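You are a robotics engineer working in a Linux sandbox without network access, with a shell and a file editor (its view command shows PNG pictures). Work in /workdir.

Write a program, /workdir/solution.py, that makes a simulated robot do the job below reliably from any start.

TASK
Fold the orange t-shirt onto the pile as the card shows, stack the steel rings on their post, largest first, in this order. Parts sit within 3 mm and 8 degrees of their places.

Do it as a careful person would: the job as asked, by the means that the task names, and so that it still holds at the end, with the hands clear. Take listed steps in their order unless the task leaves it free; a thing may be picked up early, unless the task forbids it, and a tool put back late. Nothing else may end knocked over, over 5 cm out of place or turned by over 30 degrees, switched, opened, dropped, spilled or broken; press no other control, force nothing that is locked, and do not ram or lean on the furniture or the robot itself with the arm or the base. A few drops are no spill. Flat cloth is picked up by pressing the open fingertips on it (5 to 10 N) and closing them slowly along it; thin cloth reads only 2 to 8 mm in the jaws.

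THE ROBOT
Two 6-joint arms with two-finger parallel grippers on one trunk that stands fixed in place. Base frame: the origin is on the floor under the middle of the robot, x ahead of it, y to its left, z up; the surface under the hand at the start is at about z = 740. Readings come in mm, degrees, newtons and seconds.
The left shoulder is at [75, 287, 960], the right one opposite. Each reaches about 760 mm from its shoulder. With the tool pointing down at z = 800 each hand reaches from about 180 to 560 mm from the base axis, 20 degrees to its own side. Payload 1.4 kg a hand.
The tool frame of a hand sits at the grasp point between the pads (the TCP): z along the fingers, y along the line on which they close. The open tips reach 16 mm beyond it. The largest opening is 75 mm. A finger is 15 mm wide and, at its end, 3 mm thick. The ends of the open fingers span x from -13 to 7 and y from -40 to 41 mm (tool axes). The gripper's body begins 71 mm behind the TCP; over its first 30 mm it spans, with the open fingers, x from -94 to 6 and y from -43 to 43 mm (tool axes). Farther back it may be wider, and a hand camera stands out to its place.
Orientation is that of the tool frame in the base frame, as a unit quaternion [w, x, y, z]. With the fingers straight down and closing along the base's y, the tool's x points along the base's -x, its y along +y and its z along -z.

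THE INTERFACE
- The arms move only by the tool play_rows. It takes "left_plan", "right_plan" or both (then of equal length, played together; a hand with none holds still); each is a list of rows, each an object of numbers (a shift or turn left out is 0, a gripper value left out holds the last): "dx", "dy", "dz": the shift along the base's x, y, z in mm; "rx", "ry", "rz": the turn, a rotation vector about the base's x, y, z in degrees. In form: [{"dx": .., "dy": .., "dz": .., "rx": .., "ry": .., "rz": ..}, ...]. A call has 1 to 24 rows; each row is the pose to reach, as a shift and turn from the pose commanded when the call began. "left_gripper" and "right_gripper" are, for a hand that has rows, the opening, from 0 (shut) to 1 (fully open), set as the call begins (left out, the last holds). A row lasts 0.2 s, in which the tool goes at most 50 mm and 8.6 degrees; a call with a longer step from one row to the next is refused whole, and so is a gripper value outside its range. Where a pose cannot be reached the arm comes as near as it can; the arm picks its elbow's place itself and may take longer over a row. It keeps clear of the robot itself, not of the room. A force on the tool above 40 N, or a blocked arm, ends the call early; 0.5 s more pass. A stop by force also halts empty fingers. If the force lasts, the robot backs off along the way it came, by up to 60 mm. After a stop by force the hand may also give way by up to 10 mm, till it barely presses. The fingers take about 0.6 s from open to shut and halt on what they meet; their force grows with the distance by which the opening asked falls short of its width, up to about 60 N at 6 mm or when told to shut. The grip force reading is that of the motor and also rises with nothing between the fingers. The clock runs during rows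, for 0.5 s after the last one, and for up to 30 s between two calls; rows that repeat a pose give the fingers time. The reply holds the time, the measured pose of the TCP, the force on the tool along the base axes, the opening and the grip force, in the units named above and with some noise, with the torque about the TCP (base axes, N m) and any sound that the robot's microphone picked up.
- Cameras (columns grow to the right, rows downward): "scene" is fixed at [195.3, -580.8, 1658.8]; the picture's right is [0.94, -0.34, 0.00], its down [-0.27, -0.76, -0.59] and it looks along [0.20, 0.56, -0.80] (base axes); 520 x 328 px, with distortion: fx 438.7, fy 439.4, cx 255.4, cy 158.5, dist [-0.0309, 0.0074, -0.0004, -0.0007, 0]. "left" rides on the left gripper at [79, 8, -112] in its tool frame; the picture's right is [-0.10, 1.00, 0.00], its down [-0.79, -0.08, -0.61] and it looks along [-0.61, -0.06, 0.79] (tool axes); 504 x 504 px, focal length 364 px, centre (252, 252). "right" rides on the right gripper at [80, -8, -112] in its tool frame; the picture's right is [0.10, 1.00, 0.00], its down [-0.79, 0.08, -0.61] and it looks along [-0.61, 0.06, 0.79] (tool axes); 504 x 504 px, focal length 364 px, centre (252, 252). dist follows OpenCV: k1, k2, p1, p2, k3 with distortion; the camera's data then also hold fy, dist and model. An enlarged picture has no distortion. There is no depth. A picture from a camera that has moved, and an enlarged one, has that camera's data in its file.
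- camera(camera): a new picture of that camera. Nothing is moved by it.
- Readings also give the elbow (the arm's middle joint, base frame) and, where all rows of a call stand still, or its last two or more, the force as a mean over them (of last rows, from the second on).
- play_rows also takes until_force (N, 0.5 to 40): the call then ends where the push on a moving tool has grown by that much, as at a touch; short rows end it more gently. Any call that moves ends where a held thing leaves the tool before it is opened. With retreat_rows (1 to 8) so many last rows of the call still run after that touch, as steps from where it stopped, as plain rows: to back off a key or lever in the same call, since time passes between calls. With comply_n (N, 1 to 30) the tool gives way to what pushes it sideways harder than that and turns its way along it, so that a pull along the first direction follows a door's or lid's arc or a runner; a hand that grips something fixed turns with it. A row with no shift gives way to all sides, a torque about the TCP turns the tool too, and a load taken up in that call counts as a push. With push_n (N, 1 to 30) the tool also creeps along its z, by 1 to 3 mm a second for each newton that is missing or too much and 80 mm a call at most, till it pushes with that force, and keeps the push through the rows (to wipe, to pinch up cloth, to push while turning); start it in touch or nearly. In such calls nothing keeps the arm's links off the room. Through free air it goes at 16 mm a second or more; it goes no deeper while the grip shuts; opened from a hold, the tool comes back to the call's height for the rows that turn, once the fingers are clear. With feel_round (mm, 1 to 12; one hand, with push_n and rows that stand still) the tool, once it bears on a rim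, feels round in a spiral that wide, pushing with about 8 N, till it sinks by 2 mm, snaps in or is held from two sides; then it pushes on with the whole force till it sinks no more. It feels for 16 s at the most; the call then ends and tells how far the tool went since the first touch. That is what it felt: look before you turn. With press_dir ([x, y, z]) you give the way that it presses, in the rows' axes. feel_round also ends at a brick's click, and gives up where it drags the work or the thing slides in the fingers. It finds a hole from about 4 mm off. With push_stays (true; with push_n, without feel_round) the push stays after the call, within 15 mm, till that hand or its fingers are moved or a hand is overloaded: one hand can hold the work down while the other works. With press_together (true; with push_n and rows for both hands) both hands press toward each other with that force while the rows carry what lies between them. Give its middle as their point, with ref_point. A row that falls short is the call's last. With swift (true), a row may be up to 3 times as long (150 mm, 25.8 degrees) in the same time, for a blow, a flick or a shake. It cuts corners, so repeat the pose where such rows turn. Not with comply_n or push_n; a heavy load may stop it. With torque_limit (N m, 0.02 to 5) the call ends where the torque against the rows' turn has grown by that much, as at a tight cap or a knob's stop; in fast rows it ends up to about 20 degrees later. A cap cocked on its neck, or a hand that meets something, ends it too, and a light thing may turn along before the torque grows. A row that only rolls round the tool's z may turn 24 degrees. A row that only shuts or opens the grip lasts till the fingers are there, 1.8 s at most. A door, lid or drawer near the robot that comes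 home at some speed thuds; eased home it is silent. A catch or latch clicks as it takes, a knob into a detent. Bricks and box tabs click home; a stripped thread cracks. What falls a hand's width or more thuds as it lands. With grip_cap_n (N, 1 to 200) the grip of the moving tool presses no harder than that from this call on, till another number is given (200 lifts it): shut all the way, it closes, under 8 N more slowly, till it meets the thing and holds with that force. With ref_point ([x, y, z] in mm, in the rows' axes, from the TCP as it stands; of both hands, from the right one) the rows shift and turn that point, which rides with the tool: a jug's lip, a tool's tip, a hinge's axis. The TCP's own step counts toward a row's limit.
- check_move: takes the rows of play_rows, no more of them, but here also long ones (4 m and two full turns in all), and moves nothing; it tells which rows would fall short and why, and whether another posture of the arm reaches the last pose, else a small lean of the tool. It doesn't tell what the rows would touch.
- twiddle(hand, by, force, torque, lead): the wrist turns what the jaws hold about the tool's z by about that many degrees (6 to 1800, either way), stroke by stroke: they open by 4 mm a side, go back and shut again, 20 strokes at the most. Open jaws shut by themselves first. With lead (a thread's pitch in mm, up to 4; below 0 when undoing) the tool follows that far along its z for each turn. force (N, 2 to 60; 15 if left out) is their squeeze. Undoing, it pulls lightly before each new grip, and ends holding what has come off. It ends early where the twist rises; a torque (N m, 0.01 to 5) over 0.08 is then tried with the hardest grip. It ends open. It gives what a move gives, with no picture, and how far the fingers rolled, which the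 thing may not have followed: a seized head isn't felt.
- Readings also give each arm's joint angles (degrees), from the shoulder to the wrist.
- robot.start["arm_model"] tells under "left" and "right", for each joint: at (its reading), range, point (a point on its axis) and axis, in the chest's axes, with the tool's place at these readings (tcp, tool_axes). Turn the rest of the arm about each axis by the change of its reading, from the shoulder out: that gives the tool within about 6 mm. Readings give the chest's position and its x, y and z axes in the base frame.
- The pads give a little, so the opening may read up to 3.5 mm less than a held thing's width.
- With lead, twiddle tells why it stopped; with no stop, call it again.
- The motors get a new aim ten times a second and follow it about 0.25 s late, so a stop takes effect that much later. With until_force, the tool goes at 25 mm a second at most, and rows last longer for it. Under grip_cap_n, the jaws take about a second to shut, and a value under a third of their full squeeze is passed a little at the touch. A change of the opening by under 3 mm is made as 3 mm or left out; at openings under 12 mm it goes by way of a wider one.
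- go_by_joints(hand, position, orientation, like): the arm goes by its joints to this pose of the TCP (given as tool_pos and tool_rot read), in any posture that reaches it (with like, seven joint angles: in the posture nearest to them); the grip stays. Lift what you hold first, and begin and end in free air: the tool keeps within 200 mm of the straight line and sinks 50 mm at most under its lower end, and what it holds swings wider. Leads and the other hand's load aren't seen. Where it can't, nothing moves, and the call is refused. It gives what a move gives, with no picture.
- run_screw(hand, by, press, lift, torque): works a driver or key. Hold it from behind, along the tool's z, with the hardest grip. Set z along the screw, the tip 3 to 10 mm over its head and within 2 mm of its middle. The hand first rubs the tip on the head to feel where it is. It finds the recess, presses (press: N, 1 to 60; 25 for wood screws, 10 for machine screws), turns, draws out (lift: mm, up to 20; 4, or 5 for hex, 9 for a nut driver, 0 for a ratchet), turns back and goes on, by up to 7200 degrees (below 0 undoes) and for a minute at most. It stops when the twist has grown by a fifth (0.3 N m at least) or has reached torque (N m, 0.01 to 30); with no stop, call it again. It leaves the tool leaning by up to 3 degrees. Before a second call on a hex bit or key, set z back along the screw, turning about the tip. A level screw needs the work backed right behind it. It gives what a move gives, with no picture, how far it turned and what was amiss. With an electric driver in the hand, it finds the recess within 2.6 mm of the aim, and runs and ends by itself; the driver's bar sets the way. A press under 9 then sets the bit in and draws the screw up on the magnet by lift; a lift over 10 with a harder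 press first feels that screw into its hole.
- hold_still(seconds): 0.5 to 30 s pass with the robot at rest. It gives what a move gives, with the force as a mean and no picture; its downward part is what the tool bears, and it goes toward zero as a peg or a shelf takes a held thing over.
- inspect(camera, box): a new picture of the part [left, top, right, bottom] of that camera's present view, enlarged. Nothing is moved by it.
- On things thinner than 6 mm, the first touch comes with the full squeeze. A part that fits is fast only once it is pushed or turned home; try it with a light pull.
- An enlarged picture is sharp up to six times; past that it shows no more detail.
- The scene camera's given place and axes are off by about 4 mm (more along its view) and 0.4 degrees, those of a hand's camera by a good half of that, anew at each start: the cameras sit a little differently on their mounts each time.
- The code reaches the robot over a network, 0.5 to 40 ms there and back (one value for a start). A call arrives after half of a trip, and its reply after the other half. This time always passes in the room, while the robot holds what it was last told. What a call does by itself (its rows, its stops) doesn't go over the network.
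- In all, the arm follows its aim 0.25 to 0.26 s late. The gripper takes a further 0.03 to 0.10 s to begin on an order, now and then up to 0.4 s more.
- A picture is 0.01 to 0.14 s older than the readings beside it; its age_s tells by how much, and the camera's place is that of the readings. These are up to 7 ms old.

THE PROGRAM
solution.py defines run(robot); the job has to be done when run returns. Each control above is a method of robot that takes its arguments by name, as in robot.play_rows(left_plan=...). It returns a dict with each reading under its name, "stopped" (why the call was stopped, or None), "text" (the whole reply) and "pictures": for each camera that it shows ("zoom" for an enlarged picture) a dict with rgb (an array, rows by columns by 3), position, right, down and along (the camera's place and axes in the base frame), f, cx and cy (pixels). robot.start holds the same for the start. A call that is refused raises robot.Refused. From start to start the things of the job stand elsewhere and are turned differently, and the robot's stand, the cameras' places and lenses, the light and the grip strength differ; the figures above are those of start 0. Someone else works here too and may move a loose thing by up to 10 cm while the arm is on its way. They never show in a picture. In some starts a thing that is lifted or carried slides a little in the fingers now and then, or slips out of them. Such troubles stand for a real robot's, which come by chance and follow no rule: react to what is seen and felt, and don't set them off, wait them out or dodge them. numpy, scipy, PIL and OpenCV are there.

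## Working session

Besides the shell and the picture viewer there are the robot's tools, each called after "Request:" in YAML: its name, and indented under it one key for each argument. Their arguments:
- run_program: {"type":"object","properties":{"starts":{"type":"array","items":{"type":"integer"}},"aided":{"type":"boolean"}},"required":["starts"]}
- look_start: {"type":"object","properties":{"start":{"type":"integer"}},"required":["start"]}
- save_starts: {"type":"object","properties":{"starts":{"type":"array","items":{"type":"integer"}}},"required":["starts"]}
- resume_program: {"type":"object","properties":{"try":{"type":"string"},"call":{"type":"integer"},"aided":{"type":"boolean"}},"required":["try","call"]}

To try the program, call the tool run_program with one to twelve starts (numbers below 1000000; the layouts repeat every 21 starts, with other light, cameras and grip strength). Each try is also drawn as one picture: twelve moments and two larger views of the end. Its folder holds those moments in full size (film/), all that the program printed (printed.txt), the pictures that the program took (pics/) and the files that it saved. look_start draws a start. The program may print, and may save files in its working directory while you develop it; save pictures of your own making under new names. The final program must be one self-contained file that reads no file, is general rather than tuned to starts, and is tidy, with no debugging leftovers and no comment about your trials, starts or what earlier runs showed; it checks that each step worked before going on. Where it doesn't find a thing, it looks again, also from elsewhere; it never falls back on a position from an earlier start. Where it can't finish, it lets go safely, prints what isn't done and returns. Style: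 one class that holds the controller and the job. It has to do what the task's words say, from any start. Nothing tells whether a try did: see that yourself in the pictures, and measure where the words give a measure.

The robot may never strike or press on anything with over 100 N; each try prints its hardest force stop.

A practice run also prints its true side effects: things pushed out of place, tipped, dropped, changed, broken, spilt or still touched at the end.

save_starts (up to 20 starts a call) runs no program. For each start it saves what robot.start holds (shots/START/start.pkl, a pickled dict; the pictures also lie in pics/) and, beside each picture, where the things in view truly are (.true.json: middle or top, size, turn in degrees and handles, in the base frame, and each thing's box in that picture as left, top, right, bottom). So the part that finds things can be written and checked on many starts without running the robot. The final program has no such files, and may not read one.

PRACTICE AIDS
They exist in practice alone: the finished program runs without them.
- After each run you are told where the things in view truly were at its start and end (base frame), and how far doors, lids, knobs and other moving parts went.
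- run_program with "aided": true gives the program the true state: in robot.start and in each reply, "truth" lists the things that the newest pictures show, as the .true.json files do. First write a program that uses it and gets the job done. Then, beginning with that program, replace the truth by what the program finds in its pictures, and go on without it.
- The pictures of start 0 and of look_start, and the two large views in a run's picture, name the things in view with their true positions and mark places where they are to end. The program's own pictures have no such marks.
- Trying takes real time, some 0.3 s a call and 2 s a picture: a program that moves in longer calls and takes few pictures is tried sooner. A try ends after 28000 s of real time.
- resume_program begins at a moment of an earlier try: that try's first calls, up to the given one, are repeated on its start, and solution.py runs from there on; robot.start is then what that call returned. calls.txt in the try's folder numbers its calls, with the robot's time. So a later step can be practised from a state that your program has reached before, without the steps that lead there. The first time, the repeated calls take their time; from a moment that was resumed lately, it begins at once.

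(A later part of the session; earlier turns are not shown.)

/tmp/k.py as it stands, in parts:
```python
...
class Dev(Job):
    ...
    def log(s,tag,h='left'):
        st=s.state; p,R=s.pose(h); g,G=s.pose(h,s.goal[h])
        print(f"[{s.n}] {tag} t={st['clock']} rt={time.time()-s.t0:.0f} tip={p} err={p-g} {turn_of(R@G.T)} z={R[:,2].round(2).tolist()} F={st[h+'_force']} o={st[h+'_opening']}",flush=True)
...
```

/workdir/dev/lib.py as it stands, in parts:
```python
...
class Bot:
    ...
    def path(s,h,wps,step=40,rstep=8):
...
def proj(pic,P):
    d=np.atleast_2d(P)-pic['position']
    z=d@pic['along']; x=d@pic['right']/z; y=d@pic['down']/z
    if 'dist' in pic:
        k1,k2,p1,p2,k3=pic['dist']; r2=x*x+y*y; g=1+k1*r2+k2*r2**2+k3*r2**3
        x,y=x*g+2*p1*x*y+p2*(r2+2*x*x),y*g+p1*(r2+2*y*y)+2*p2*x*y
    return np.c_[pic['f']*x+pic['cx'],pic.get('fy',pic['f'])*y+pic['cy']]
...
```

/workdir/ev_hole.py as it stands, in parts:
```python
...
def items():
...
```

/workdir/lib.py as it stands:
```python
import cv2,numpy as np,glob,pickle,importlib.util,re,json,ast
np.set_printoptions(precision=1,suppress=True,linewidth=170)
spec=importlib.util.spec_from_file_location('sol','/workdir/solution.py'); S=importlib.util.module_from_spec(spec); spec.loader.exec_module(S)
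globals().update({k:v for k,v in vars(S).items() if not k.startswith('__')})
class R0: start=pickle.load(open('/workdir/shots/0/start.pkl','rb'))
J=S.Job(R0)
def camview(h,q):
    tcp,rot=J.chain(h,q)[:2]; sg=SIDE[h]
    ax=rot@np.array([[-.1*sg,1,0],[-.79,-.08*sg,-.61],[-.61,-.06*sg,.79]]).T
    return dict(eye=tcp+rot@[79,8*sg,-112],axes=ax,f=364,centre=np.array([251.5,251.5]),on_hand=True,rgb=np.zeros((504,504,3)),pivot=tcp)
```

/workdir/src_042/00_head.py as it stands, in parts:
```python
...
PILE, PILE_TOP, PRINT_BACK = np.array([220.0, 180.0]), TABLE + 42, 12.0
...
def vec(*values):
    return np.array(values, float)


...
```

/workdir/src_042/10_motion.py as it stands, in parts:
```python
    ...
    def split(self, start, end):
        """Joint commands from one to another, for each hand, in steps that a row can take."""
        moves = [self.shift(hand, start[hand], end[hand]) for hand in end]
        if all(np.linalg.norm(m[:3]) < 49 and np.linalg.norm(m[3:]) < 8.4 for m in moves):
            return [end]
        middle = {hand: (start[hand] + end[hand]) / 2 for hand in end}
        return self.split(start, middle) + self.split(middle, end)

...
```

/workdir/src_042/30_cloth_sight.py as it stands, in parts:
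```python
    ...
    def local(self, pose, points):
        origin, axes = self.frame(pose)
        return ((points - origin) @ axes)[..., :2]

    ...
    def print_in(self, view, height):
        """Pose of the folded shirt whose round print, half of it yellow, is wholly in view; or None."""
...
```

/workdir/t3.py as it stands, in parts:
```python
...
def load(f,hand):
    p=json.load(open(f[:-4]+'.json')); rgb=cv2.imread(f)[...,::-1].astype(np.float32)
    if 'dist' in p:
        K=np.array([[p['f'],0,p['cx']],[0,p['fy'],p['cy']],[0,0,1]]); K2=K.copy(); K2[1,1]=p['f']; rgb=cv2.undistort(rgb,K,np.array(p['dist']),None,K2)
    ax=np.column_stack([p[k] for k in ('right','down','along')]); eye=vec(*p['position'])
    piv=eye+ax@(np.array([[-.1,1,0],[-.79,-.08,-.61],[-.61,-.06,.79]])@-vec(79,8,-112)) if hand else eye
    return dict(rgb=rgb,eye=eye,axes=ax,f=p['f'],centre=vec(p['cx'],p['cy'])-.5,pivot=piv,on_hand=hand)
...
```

```bash
cd /workdir; cat > t042.py <<'E'
# shirt middle, neck, pile middle, pile yaw
T={20:((302,-266),(403,-252),(303,-276),7),5019:((288,-173),(401,-181),(287,-175),3),5000:((296,-161),(403,-143),(287,-162),4),5002:((327,-228),(435,-208),(341,-236),3),
5003:((272,-103),(373,-94),(285,-98),2),5005:((306,-97),(409,-83),(287,-106),2),5007:((291,-184),(400,-167),(288,-177),5),5009:((288,-246),(386,-221),(292,-240),2),
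5010:((278,-123),(381,-119),(283,-126),0),5012:((277,-214),(376,-215),(290,-202),1),5014:((300,-197),(398,-194),(297,-203),1),5017:((286,-264),(388,-240),(305,-255),6)}
E
cat > reg2.py <<'E'
import re,glob,sys,numpy as np,ast,pickle
from t042 import T
np.set_printoptions(precision=1,suppress=True,linewidth=200)
num=lambda s:np.array([float(x) for x in re.findall(r'-?\d+\.?\d*',s)])
def loc(p,c,yaw): a=np.radians(yaw); return (np.array(p[:2],float)-c[:2])@np.array([[np.cos(a),-np.sin(a)],[np.sin(a),np.cos(a)]])
rows=[]
for run in ('037','041','042'):
  for d in sorted(glob.glob(f'runs/{run}_start*')):
    t=open(d+'/log.txt').read(); st=int(d.split('start')[1])
    if run=='042':
        c,n,p,yaw=T[st]; p=np.array(p); a=t[t.index('swing_round'):]; a=a[:a.index('turn_over')]
        L=num(re.search(r'swing_round.*-> (.*?)\|',a).group(1))[3]; flap=num(re.search(r'hang_up.*-> (.*?)\|',a).group(1))[-1]; end=np.clip(L/2-flap-5,6,24); pu=2
        co=[num(x) for x in re.findall(r'corner .*-> \[(.*?)\]',a)]; h=num(re.search(r'take_edge.*-> (.*?)\|',a).group(1)); est=num(re.search(r'sight_pile.*pile \[(.*?)\]',a).group(1))
        op=num(re.search(r'hang_up.*\| o (.*)',a).group(1)); lay=re.findall(r'carry \(<22>\).*?\| o \[.*?\] (.*)',a)[0]; lay=num(lay).reshape(2,7)
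    else:
        for f in sorted(glob.glob(d+'/v*_right.pkl'))[::-1]:
            v=pickle.load(open(f,'rb')); TT=v['truth'] or []
            s=[x for x in TT if x['name']=='orange t-shirt']; p=[x for x in TT if x['name'].startswith('folded') and x['centre'][2]>765]
            if s and p: break
        c,n,yaw,p=s[0]['centre'],s[0]['neck'],p[0]['yaw']+90,np.array(p[0]['centre'])
        o=ast.literal_eval(re.search(r"^\{'.*\}$",t,re.M).group(0)); L=float(re.search(r"  turn \(array\(.*?\), (?:np.float64\()?([\d.]+)",t).group(1))
        flap=o['bite']+np.clip(2*L-372-o['bite'],12,34); end=o['end']; pu=o.get('pu',1.4); a=t[t.index('  turn ('):]
        co=[num(x) for x in re.findall(r'corner \[(.*?)\]',a)]; h=num(re.search(r'held (\{.*?\})',a).group(1)); est=num(re.search(r'pile2 \[(.*?)\]',t).group(1))
        l=re.findall(r'carried t=\S+ rt=\S+ (.*)',a[a.index('  hang'):])[0]; l=num(l).reshape(2,10); op=l[:,9]; lay=l[:,:7]
    if st in(3116,): continue
    h=h.reshape(2,3); dep=(h[:,0]-[co[0][0],co[1][0]]); dep2=h[:,0]-[co[-2][0],co[-1][0]] if len(co)>2 else dep
    layu=np.mean([loc(x[:3],p,yaw)[0] for x in lay]); layv=np.mean([loc(x[:3],p,yaw)[1] for x in lay])
    r=dict(cu=loc(c,p,yaw)[0],nu=loc(n,p,yaw)[0],cv=loc(c,p,yaw)[1],nv=loc(n,p,yaw)[1],end=end,layu=layu,layz=lay[:,2].mean()-808,L=L,flap=flap,dep=dep2.mean(),held=h[:,0].mean(),lev=h[:,2].mean(),op=op.mean(),py=p[1],pu=pu,estv=loc(est,p,yaw)[1],layv=layv,dyaw=est[2]-yaw,spread=h[0,1]-h[1,1],ddep=dep2[0]-dep2[1])
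    rows.append(r); print(run,st,' '.join(f'{k} {v:.0f}' if k not in('pu','op') else f'{k} {v:.1f}' for k,v in r.items()))
X={k:np.array([r[k] for r in rows]) for k in rows[0]}; pickle.dump(X,open('X.pkl','wb'))
def fit(y,ks):
    A=np.c_[np.ones(len(rows)),np.array([X[k]-X[k].mean() for k in ks]).T]; b=np.linalg.lstsq(A,X[y],rcond=None)[0]; res=X[y]-A@b; s=np.sqrt((res**2).sum()/(len(rows)-len(b))); se=s*np.sqrt(np.diag(np.linalg.inv(A.T@A)))
    print(y,f'sd {s:.1f} mean {b[0]:.1f}',' '.join(f'{k}({X[k].mean():.0f}) {x:.2f}±{e:.2f}' for k,x,e in zip(ks,b[1:],se[1:])))
for y in('cu','nu'):
    for ks in(['end','flap','pu'],['end','flap','pu','L'],['layu','flap','pu','L'],['layu','dep','pu','L'],['layu','held','pu','L'],['layu','flap','pu','L','lev'],['layu','flap','pu','L','op'],['layu','flap','pu','L','py'],['layu','flap','pu','L','layz'],['layu','flap','pu','L','spread'],['layu','flap','pu','L','py','spread','lev']): fit(y,ks)
for ks in(['estv'],['layv'],['layv','py'],['layv','py','ddep'],['layv','py','dyaw']): fit('cv',ks); fit('nv',ks)
E
python3 reg2.py
```

```text
037 3027 cu 5 nu 114 cv -8 nv -15 end 35 layu 30 layz 3 L 233 flap 93 dep 103 held 96 lev 1 op 7.3 py -141 pu 1.4 estv -4 layv -11 dyaw -3 spread 127 ddep 10
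037 3064 cu -4 nu 98 cv -9 nv 5 end 33 layu 31 layz 2 L 235 flap 98 dep 106 held 105 lev 6 op 7.6 py -254 pu 1.4 estv 2 layv 2 dyaw 4 spread 102 ddep 4
037 3070 cu -3 nu 108 cv 6 nv 8 end 30 layu 28 layz 4 L 240 flap 109 dep 112 held 106 lev 8 op 7.5 py -236 pu 1.4 estv 6 layv 3 dyaw -2 spread 112 ddep 11
037 3092 cu -5 nu 96 cv -9 nv -6 end 35 layu 36 layz 1 L 229 flap 85 dep 90 held 88 lev 1 op 7.9 py -98 pu 1.4 estv -2 layv -8 dyaw 1 spread 122 ddep -4
037 3129 cu 0 nu 102 cv 3 nv -2 end 30 layu 25 layz 2 L 246 flap 109 dep 111 held 111 lev 5 op 7.7 py -175 pu 1.4 estv -2 layv -10 dyaw -5 spread 124 ddep 8
037 3157 cu -2 nu 101 cv 5 nv 11 end 35 layu 34 layz 1 L 228 flap 84 dep 82 held 93 lev 6 op 7.7 py -106 pu 1.4 estv 10 layv 6 dyaw 4 spread 82 ddep 7
037 3182 cu -6 nu 91 cv -3 nv 7 end 33 layu 33 layz 1 L 235 flap 99 dep 102 held 97 lev 8 op 7.8 py -240 pu 1.4 estv 5 layv 5 dyaw 3 spread 108 ddep 7
037 3205 cu -1 nu 80 cv -9 nv -6 end 30 layu 31 layz 0 L 239 flap 107 dep 113 held 109 lev 5 op 6.8 py -171 pu 1.4 estv 3 layv -3 dyaw 1 spread 99 ddep 10
037 3229 cu -4 nu 103 cv 6 nv 11 end 35 layu 28 layz 5 L 238 flap 104 dep 113 held 110 lev 6 op 7.2 py -204 pu 1.4 estv 1 layv -2 dyaw -3 spread 119 ddep 11
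037 3252 cu 1 nu 107 cv -3 nv 4 end 33 layu 33 layz 4 L 241 flap 109 dep 114 held 116 lev 3 op 7.9 py -117 pu 1.4 estv -7 layv -15 dyaw -2 spread 128 ddep 7
037 3256 cu -3 nu 89 cv 3 nv 15 end 30 layu 27 layz 2 L 250 flap 109 dep 112 held 102 lev 10 op 8.1 py -92 pu 1.4 estv 11 layv 7 dyaw 0 spread 97 ddep 3
041 3294 cu -9 nu 76 cv -19 nv -10 end 18 layu 24 layz 3 L 217 flap 87 dep 90 held 90 lev 2 op 8.4 py -117 pu 1.4 estv -7 layv -14 dyaw -1 spread 135 ddep 7
041 3300 cu 4 nu 109 cv 0 nv -4 end 18 layu 14 layz 5 L 242 flap 109 dep 112 held 113 lev 3 op 7.8 py -141 pu 1.8 estv -6 layv -12 dyaw -3 spread 119 ddep 0
041 3331 cu -14 nu 87 cv -8 nv -7 end 18 layu 21 layz -0 L 229 flap 87 dep 88 held 89 lev 4 op 8.0 py -171 pu 2.2 estv 4 layv -1 dyaw 0 spread 109 ddep 22
041 3346 cu -21 nu 67 cv 11 nv 15 end 18 layu 16 layz 0 L 217 flap 87 dep 90 held 90 lev 5 op 7.9 py -106 pu 1.4 estv 10 layv 5 dyaw 2 spread 89 ddep 12
041 3362 cu -4 nu 101 cv -7 nv 7 end 18 layu 22 layz 3 L 239 flap 105 dep 109 held 113 lev 6 op 7.5 py -162 pu 1.8 estv -3 layv -8 dyaw 2 spread 95 ddep 6
041 3385 cu 0 nu 107 cv 8 nv 17 end 18 layu 16 layz 4 L 244 flap 109 dep 112 held 107 lev 9 op 6.8 py -236 pu 2.2 estv 4 layv 2 dyaw -1 spread 111 ddep 7
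041 3407 cu -24 nu 48 cv -19 nv -13 end 18 layu 20 layz -0 L 226 flap 87 dep 85 held 87 lev 1 op 6.7 py -98 pu 1.4 estv -1 layv -7 dyaw 2 spread 123 ddep -0
041 3431 cu -17 nu 71 cv -7 nv 13 end 18 layu 18 layz 1 L 217 flap 87 dep 87 held 88 lev 7 op 7.7 py -151 pu 1.8 estv 3 layv -3 dyaw -1 spread 99 ddep 14
041 3455 cu -12 nu 91 cv -4 nv 7 end 18 layu 21 layz 2 L 232 flap 92 dep 99 held 93 lev 8 op 8.0 py -240 pu 2.2 estv 4 layv 3 dyaw 3 spread 96 ddep 3
041 3481 cu -14 nu 92 cv 11 nv 15 end 18 layu 14 layz 3 L 242 flap 109 dep 111 held 111 lev 6 op 7.6 py -203 pu 1.4 estv -1 layv -2 dyaw -2 spread 130 ddep 9
041 3505 cu -20 nu 75 cv -12 nv 15 end 18 layu 17 layz 2 L 235 flap 98 dep 106 held 106 lev 6 op 7.5 py -255 pu 1.8 estv 3 layv 3 dyaw 3 spread 106 ddep 4
041 3508 cu -6 nu 82 cv -7 nv 28 end 18 layu 19 layz -0 L 221 flap 87 dep 87 held 101 lev 9 op 8.4 py -92 pu 2.2 estv 7 layv 2 dyaw 0 spread 85 ddep 10
042 20 cu 0 nu 102 cv 10 nv 12 end 12 layu 15 layz 2 L 237 flap 101 dep 90 held 98 lev 9 op 8.5 py -276 pu 2.0 estv 5 layv 2 dyaw -1 spread 88 ddep -30
042 5000 cu 9 nu 117 cv 0 nv 11 end 8 layu 17 layz 5 L 245 flap 109 dep 116 held 120 lev 6 op 8.7 py -162 pu 2.0 estv 0 layv -7 dyaw 2 spread 104 ddep 8
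042 5002 cu -14 nu 95 cv 9 nv 23 end 7 layu 8 layz 5 L 242 flap 109 dep 119 held 106 lev 9 op 8.7 py -236 pu 2.0 estv 8 layv 5 dyaw -1 spread 98 ddep 3
042 5003 cu -13 nu 88 cv -5 nv 1 end 16 layu 17 layz 1 L 234 flap 96 dep 103 held 95 lev 1 op 8.0 py -98 pu 2.0 estv -2 layv -7 dyaw 1 spread 120 ddep 9
042 5005 cu 19 nu 123 cv 8 nv 19 end 10 layu 12 layz 2 L 238 flap 104 dep 112 held 110 lev 6 op 8.2 py -106 pu 2.0 estv 10 layv 6 dyaw 4 spread 96 ddep -2
042 5007 cu 2 nu 112 cv -7 nv 0 end 13 layu 14 layz 1 L 236 flap 100 dep 105 held 98 lev 6 op 8.2 py -177 pu 2.0 estv 1 layv -7 dyaw -5 spread 94 ddep 7
042 5009 cu -4 nu 95 cv -6 nv 16 end 7 layu 11 layz 4 L 242 flap 109 dep 114 held 113 lev 10 op 8.5 py -240 pu 2.0 estv 5 layv 3 dyaw 3 spread 92 ddep 1
042 5010 cu -5 nu 98 cv 3 nv 7 end 10 layu 7 layz 4 L 238 flap 103 dep 108 held 105 lev 6 op 8.0 py -126 pu 2.0 estv 9 layv 3 dyaw 0 spread 92 ddep 3
042 5012 cu -13 nu 86 cv -12 nv -14 end 7 layu 7 layz 3 L 242 flap 109 dep 114 held 111 lev 6 op 8.1 py -202 pu 2.0 estv 3 layv -1 dyaw -4 spread 116 ddep 7
042 5014 cu 3 nu 101 cv 6 nv 7 end 6 layu 7 layz 5 L 241 flap 109 dep 113 held 107 lev 6 op 10.1 py -203 pu 2.0 estv 2 layv -1 dyaw -3 spread 99 ddep 3
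042 5017 cu -20 nu 84 cv -7 nv 6 end 8 layu 12 layz 2 L 239 flap 106 dep 112 held 112 lev 6 op 8.1 py -255 pu 2.0 estv 5 layv 3 dyaw 3 spread 91 ddep 4
042 5019 cu 1 nu 114 cv 2 nv -12 end 10 layu 11 layz 2 L 248 flap 109 dep 120 held 116 lev 5 op 8.1 py -175 pu 2.0 estv -0 layv -6 dyaw -5 spread 117 ddep 10
cu sd 8.3 mean -5.5 end(20) 0.50±0.24 flap(100) 0.50±0.16 pu(2) 11.37±7.09
cu sd 8.4 mean -5.5 end(20) 0.47±0.27 flap(100) 0.41±0.45 pu(2) 10.79±7.77 L(236) 0.09±0.46
cu sd 8.2 mean -5.5 layu(20) 0.60±0.28 flap(100) 0.52±0.45 pu(2) 10.85±6.93 L(236) 0.05±0.45
cu sd 8.4 mean -5.5 layu(20) 0.48±0.26 dep(105) 0.17±0.27 pu(2) 8.82±6.72 L(236) 0.35±0.35
cu sd 8.1 mean -5.5 layu(20) 0.50±0.24 held(103) 0.37±0.25 pu(2) 8.89±6.38 L(236) 0.22±0.27
cu sd 8.3 mean -5.5 layu(20) 0.65±0.29 flap(100) 0.64±0.47 pu(2) 13.15±7.48 L(236) -0.02±0.46 lev(6) -0.55±0.65
cu sd 7.9 mean -5.5 layu(20) 0.68±0.28 flap(100) 0.46±0.43 pu(2) 8.61±6.78 L(236) 0.10±0.43 op(8) 4.62±2.52
cu sd 7.6 mean -5.5 layu(20) 0.69±0.26 flap(100) 0.78±0.42 pu(2) 14.68±6.57 L(236) -0.05±0.42 py(-173) 0.06±0.03
cu sd 8.3 mean -5.5 layu(20) 0.61±0.28 flap(100) 0.31±0.50 pu(2) 10.98±6.95 L(236) 0.13±0.46 layz(2) 1.14±1.25
cu sd 8.4 mean -5.5 layu(20) 0.59±0.29 flap(100) 0.51±0.45 pu(2) 10.00±7.47 L(236) 0.06±0.46 spread(106) -0.04±0.11
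cu sd 7.8 mean -5.5 layu(20) 0.71±0.28 flap(100) 0.85±0.46 pu(2) 13.72±7.13 L(236) -0.07±0.43 py(-173) 0.06±0.03 spread(106) -0.12±0.14 lev(6) -0.47±0.92
nu sd 12.4 mean 94.6 end(20) 1.03±0.35 flap(100) 1.04±0.24 pu(2) 29.25±10.61
nu sd 12.5 mean 94.6 end(20) 0.89±0.40 flap(100) 0.56±0.66 pu(2) 25.90±11.52 L(236) 0.53±0.68
nu sd 12.6 mean 94.6 layu(20) 0.88±0.43 flap(100) 0.56±0.68 pu(2) 21.66±10.60 L(236) 0.61±0.69
nu sd 12.5 mean 94.6 layu(20) 0.84±0.39 dep(105) 0.44±0.41 pu(2) 21.00±10.04 L(236) 0.65±0.52
nu sd 12.3 mean 94.6 layu(20) 0.82±0.37 held(103) 0.53±0.38 pu(2) 19.94±9.68 L(236) 0.68±0.41
nu sd 12.6 mean 94.6 layu(20) 0.98±0.44 flap(100) 0.78±0.71 pu(2) 25.93±11.38 L(236) 0.48±0.70 lev(6) -1.02±0.99
nu sd 12.2 mean 94.6 layu(20) 1.00±0.43 flap(100) 0.48±0.66 pu(2) 18.43±10.43 L(236) 0.69±0.67 op(8) 6.68±3.87
nu sd 12.6 mean 94.6 layu(20) 0.94±0.44 flap(100) 0.72±0.70 pu(2) 24.09±10.91 L(236) 0.55±0.69 py(-173) 0.04±0.04
nu sd 11.6 mean 94.6 layu(20) 0.92±0.40 flap(100) -0.24±0.70 pu(2) 22.17±9.77 L(236) 0.93±0.65 layz(2) 4.40±1.76
nu sd 12.8 mean 94.6 layu(20) 0.89±0.44 flap(100) 0.56±0.69 pu(2) 22.53±11.44 L(236) 0.60±0.70 spread(106) 0.04±0.17
nu sd 12.9 mean 94.6 layu(20) 1.02±0.46 flap(100) 0.92±0.76 pu(2) 25.72±11.82 L(236) 0.45±0.72 py(-173) 0.02±0.05 spread(106) -0.12±0.24 lev(6) -1.28±1.53
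cv sd 7.5 mean -1.9 estv(2) 0.74±0.26
nv sd 8.9 mean 5.5 estv(2) 1.39±0.31
cv sd 7.6 mean -1.9 layv(-2) 0.55±0.21
nv sd 8.6 mean 5.5 layv(-2) 1.13±0.24
cv sd 7.7 mean -1.9 layv(-2) 0.54±0.22 py(-173) -0.00±0.02
nv sd 8.8 mean 5.5 layv(-2) 1.16±0.26 py(-173) 0.01±0.03
cv sd 7.7 mean -1.9 layv(-2) 0.54±0.23 py(-173) 0.00±0.02 ddep(5) -0.12±0.17
nv sd 8.9 mean 5.5 layv(-2) 1.15±0.26 py(-173) 0.01±0.03 ddep(5) -0.07±0.20
cv sd 7.0 mean -1.9 layv(-2) 0.88±0.24 py(-173) 0.01±0.02 dyaw(-0) -1.46±0.54
nv sd 8.9 mean 5.5 layv(-2) 1.10±0.30 py(-173) 0.01±0.03 dyaw(-0) 0.27±0.69
```

```bash
cd /workdir; cat > pv.py <<'E'
from lib import *
import os
def view(d,name):
    j=json.load(open(f'{d}/pics/{name}.json')); rgb=cv2.imread(f'{d}/pics/{name}.png')[...,::-1].astype(np.float32)
    s=cv2.imread(f'{d}/pics/000_{name.split("_")[1].replace("zoom","scene")}.png')[...,::-1].astype(np.float32); red,_,blue=cv2.split(s)
    return dict(rgb=rgb,eye=vec(*j['position']),axes=np.column_stack([j[k] for k in('right','down','along')]),f=j['f'],centre=vec(j['cx'],j['cy'])-.5,on_hand='zoom' not in name,pivot=vec(*j['position']),cast=np.median(((red-blue)/(red+10))[blue>=np.percentile(blue,80)]))
def overs(d):
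    out=[]
    for f in sorted(glob.glob(d+'/pics/*_right.json'))[1:]:
        j=json.load(open(f))
        if 1130<j['position'][2]<1152 and j['position'][0]<330 and j['along'][2]<-.93 and j['right'][0]>.9: out.append(os.path.basename(f)[:-5])
    return out
E
cat > reg3.py <<'E'
from pv import *
X=pickle.load(open('X.pkl','rb')); Y=[]
for run in ('037','041','042'):
  for d in sorted(glob.glob(f'runs/{run}_start*')):
    if '3116' in d: continue
    o=overs(d); a=[J.print_in(view(d,n),PILE_TOP) for n in o[:-1]][-1]; b=J.print_in(view(d,o[-1]),PILE_TOP+26); Y.append([*J.local(a,b),b[2]-a[2]]); print(d[5:],o,np.array(Y[-1]))
Y=np.array(Y); X.update(pru=Y[:,0],prv=Y[:,1],pyaw=Y[:,2],tw=np.degrees((X['nv']-X['cv'])/104),lim=np.clip(-200-X['py'],0,None)); pickle.dump(X,open('X2.pkl','wb'))
def fit(y,ks):
    A=np.c_[np.ones(len(Y)),np.array([X[k]-X[k].mean() for k in ks]).T.reshape(len(Y),-1)]; b=np.linalg.lstsq(A,X[y],rcond=None)[0]; res=X[y]-A@b; s=np.sqrt((res**2).sum()/(len(Y)-len(b))); se=s*np.sqrt(np.diag(np.linalg.inv(A.T@A)))
    print(y,f'sd {s:.1f} mean {b[0]:.1f}',' '.join(f'{k}({X[k].mean():.0f}) {x:.2f}±{e:.2f}' for k,x,e in zip(ks,b[1:],se[1:])))
for y in('cv','nv','prv','pyaw','tw'):
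    for ks in([],['spread'],['spread','py'],['spread','dyaw'],['spread','dyaw','ddep'],['spread','lev','dyaw'],['estv','dyaw','spread']): fit(y,ks)
fit('estv',['spread']); fit('dyaw',['spread']);fit('cu',['pru']); fit('nu',['pru']); fit('cv',['prv'])
E
python3 reg3.py
```

```text
037_start3027 ['004_right', '006_right', '196_right'] [ 25.4 -10.8  -2.6]
037_start3064 ['004_right', '006_right', '198_right'] [ 7.4 -7.5  4.7]
037_start3070 ['004_right', '006_right', '008_right', '202_right'] [14.7  6.8 -1.3]
037_start3092 ['004_right', '006_right', '197_right'] [  0.2 -11.    0.5]
037_start3129 ['004_right', '006_right', '199_right'] [ 22.4   0.4 -11.2]
037_start3157 ['004_right', '006_right', '196_right'] [ 5.4 11.8  2.2]
037_start3182 ['004_right', '006_right', '201_right'] [ 1.6 -4.6  4.1]
037_start3205 ['004_right', '006_right', '198_right'] [18.  -5.4  3.9]
037_start3229 ['004_right', '006_right', '205_right'] [10.7  4.3  0.6]
037_start3252 ['004_right', '006_right', '198_right'] [15.5 -6.6  7. ]
037_start3256 ['004_right', '006_right', '204_right'] [17.6 11.7 -0.6]
041_start3294 ['004_right', '006_right', '233_right'] [-11.9 -17.3  -0.6]
041_start3300 ['004_right', '006_right', '234_right'] [18.9  2.1 -5. ]
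041_start3331 ['004_right', '006_right', '235_right'] [-8.6 -6.8  2.1]
041_start3346 ['004_right', '006_right', '247_right'] [-28.6  20.3   1.8]
041_start3362 ['004_right', '006_right', '232_right'] [ 9.  -9.4 10.2]
041_start3385 ['004_right', '006_right', '008_right', '236_right'] [14.5  5.8  4.5]
041_start3407 ['004_right', '006_right', '231_right'] [-22.7 -19.8   9.8]
041_start3431 ['004_right', '006_right', '234_right'] [-24.8  -7.3   8. ]
041_start3455 ['004_right', '006_right', '234_right'] [ 0.3 -4.7  8.4]
041_start3481 ['004_right', '006_right', '239_right'] [-4.5  8.4  2.4]
041_start3505 ['004_right', '006_right', '232_right'] [-15.9 -11.2  13.2]
041_start3508 ['004_right', '006_right', '235_right'] [-12.9  -1.6  14.2]
042_start20 ['004_right', '006_right', '008_right', '191_right'] [16.  17.6 -4. ]
042_start5000 ['004_right', '006_right', '182_right'] [34.2  1.4  1. ]
042_start5002 ['004_right', '006_right', '008_right', '192_right'] [-0.9  9.8  8.4]
042_start5003 ['004_right', '006_right', '184_right'] [-5.5  0.3  0.2]
042_start5005 ['004_right', '006_right', '189_right'] [29.6 16.3 -1. ]
042_start5007 ['004_right', '006_right', '186_right'] [19.  -5.7  3. ]
042_start5009 ['004_right', '006_right', '182_right'] [11.1 -2.   5.5]
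042_start5010 ['004_right', '006_right', '188_right'] [-1.7 10.3 -4. ]
042_start5012 ['004_right', '006_right', '202_right'] [-0.1 -6.1  3.2]
042_start5014 ['004_right', '006_right', '184_right'] [20.8  8.1 -3.7]
042_start5017 ['004_right', '006_right', '008_right', '183_right'] [-6.3 -0.7  7.8]
042_start5019 ['004_right', '006_right', '200_right'] [21.3  1.5 -8.8]
cv sd 8.2 mean -1.9 
cv sd 8.1 mean -1.9 spread(106) -0.14±0.10
cv sd 8.1 mean -1.9 spread(106) -0.13±0.10 py(-173) -0.02±0.02
cv sd 7.8 mean -1.9 spread(106) -0.23±0.11 dyaw(-0) -1.05±0.59
cv sd 7.9 mean -1.9 spread(106) -0.22±0.11 dyaw(-0) -1.06±0.59 ddep(5) -0.13±0.18
cv sd 7.5 mean -1.9 spread(106) -0.06±0.13 lev(6) 1.34±0.68 dyaw(-0) -0.78±0.58
cv sd 7.1 mean -1.9 estv(2) 1.10±0.40 dyaw(-0) -1.15±0.54 spread(106) 0.04±0.14
nv sd 11.0 mean 5.5 
nv sd 9.1 mean 5.5 spread(106) -0.44±0.11
nv sd 9.2 mean 5.5 spread(106) -0.43±0.11 py(-173) -0.02±0.03
nv sd 9.2 mean 5.5 spread(106) -0.40±0.13 dyaw(-0) 0.45±0.70
nv sd 9.4 mean 5.5 spread(106) -0.40±0.13 dyaw(-0) 0.46±0.71 ddep(5) 0.00±0.21
nv sd 7.5 mean 5.5 spread(106) -0.03±0.13 lev(6) 2.86±0.68 dyaw(-0) 1.04±0.58
nv sd 8.9 mean 5.5 estv(2) 0.91±0.50 dyaw(-0) 0.37±0.67 spread(106) -0.17±0.17
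prv sd 9.7 mean -0.0 
prv sd 8.8 mean -0.0 spread(106) -0.30±0.10
prv sd 8.9 mean -0.0 spread(106) -0.31±0.11 py(-173) 0.00±0.03
prv sd 8.6 mean -0.0 spread(106) -0.40±0.12 dyaw(-0) -1.04±0.65
prv sd 8.5 mean -0.0 spread(106) -0.38±0.12 dyaw(-0) -1.06±0.64 ddep(5) -0.21±0.19
prv sd 8.5 mean -0.0 spread(106) -0.27±0.15 lev(6) 1.01±0.77 dyaw(-0) -0.84±0.66
prv sd 7.3 mean -0.0 estv(2) 1.46±0.41 dyaw(-0) -1.17±0.55 spread(106) -0.03±0.14
pyaw sd 5.7 mean 2.4 
pyaw sd 5.6 mean 2.4 spread(106) -0.12±0.07
pyaw sd 5.6 mean 2.4 spread(106) -0.11±0.07 py(-173) -0.01±0.02
pyaw sd 5.1 mean 2.4 spread(106) -0.02±0.07 dyaw(-0) 1.05±0.38
pyaw sd 5.0 mean 2.4 spread(106) -0.04±0.07 dyaw(-0) 1.06±0.38 ddep(5) 0.16±0.11
pyaw sd 5.1 mean 2.4 spread(106) 0.03±0.09 lev(6) 0.44±0.46 dyaw(-0) 1.14±0.40
pyaw sd 5.1 mean 2.4 estv(2) -0.27±0.28 dyaw(-0) 1.07±0.38 spread(106) -0.09±0.10
tw sd 5.2 mean 4.1 
tw sd 4.7 mean 4.1 spread(106) -0.17±0.06
tw sd 4.8 mean 4.1 spread(106) -0.17±0.06 py(-173) -0.00±0.01
tw sd 4.3 mean 4.1 spread(106) -0.09±0.06 dyaw(-0) 0.83±0.33
tw sd 4.4 mean 4.1 spread(106) -0.10±0.06 dyaw(-0) 0.83±0.33 ddep(5) 0.08±0.10
tw sd 4.1 mean 4.1 spread(106) 0.01±0.07 lev(6) 0.84±0.37 dyaw(-0) 1.00±0.32
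tw sd 4.4 mean 4.1 estv(2) -0.11±0.25 dyaw(-0) 0.84±0.33 spread(106) -0.12±0.09
estv sd 3.1 mean 2.4 spread(106) -0.26±0.04
dyaw sd 2.3 mean -0.0 spread(106) -0.09±0.03
cu sd 4.1 mean -5.5 pru(5) 0.53±0.04
nu sd 8.0 mean 94.6 pru(5) 0.86±0.09
cv sd 3.2 mean -1.9 prv(-0) 0.78±0.06
```

```bash
cd /workdir; ls src; wc -l src/*.py; cat mku.sh; cat src/fold.py 2>/dev/null | head -400
```

```text
00_head.py
10_motion.py
20_sight.py
30_cloth_sight.py
35_fold.py
40_rings.py
   97 src/00_head.py
  270 src/10_motion.py
  104 src/20_sight.py
  119 src/30_cloth_sight.py
  402 src/35_fold.py
  384 src/40_rings.py
 1376 total
#!/bin/bash
cd /workdir; ./mk.sh src/00_head.py src/10_motion.py src/20_sight.py src/30_cloth_sight.py src/35_fold.py src/40_rings.py "$@"
```

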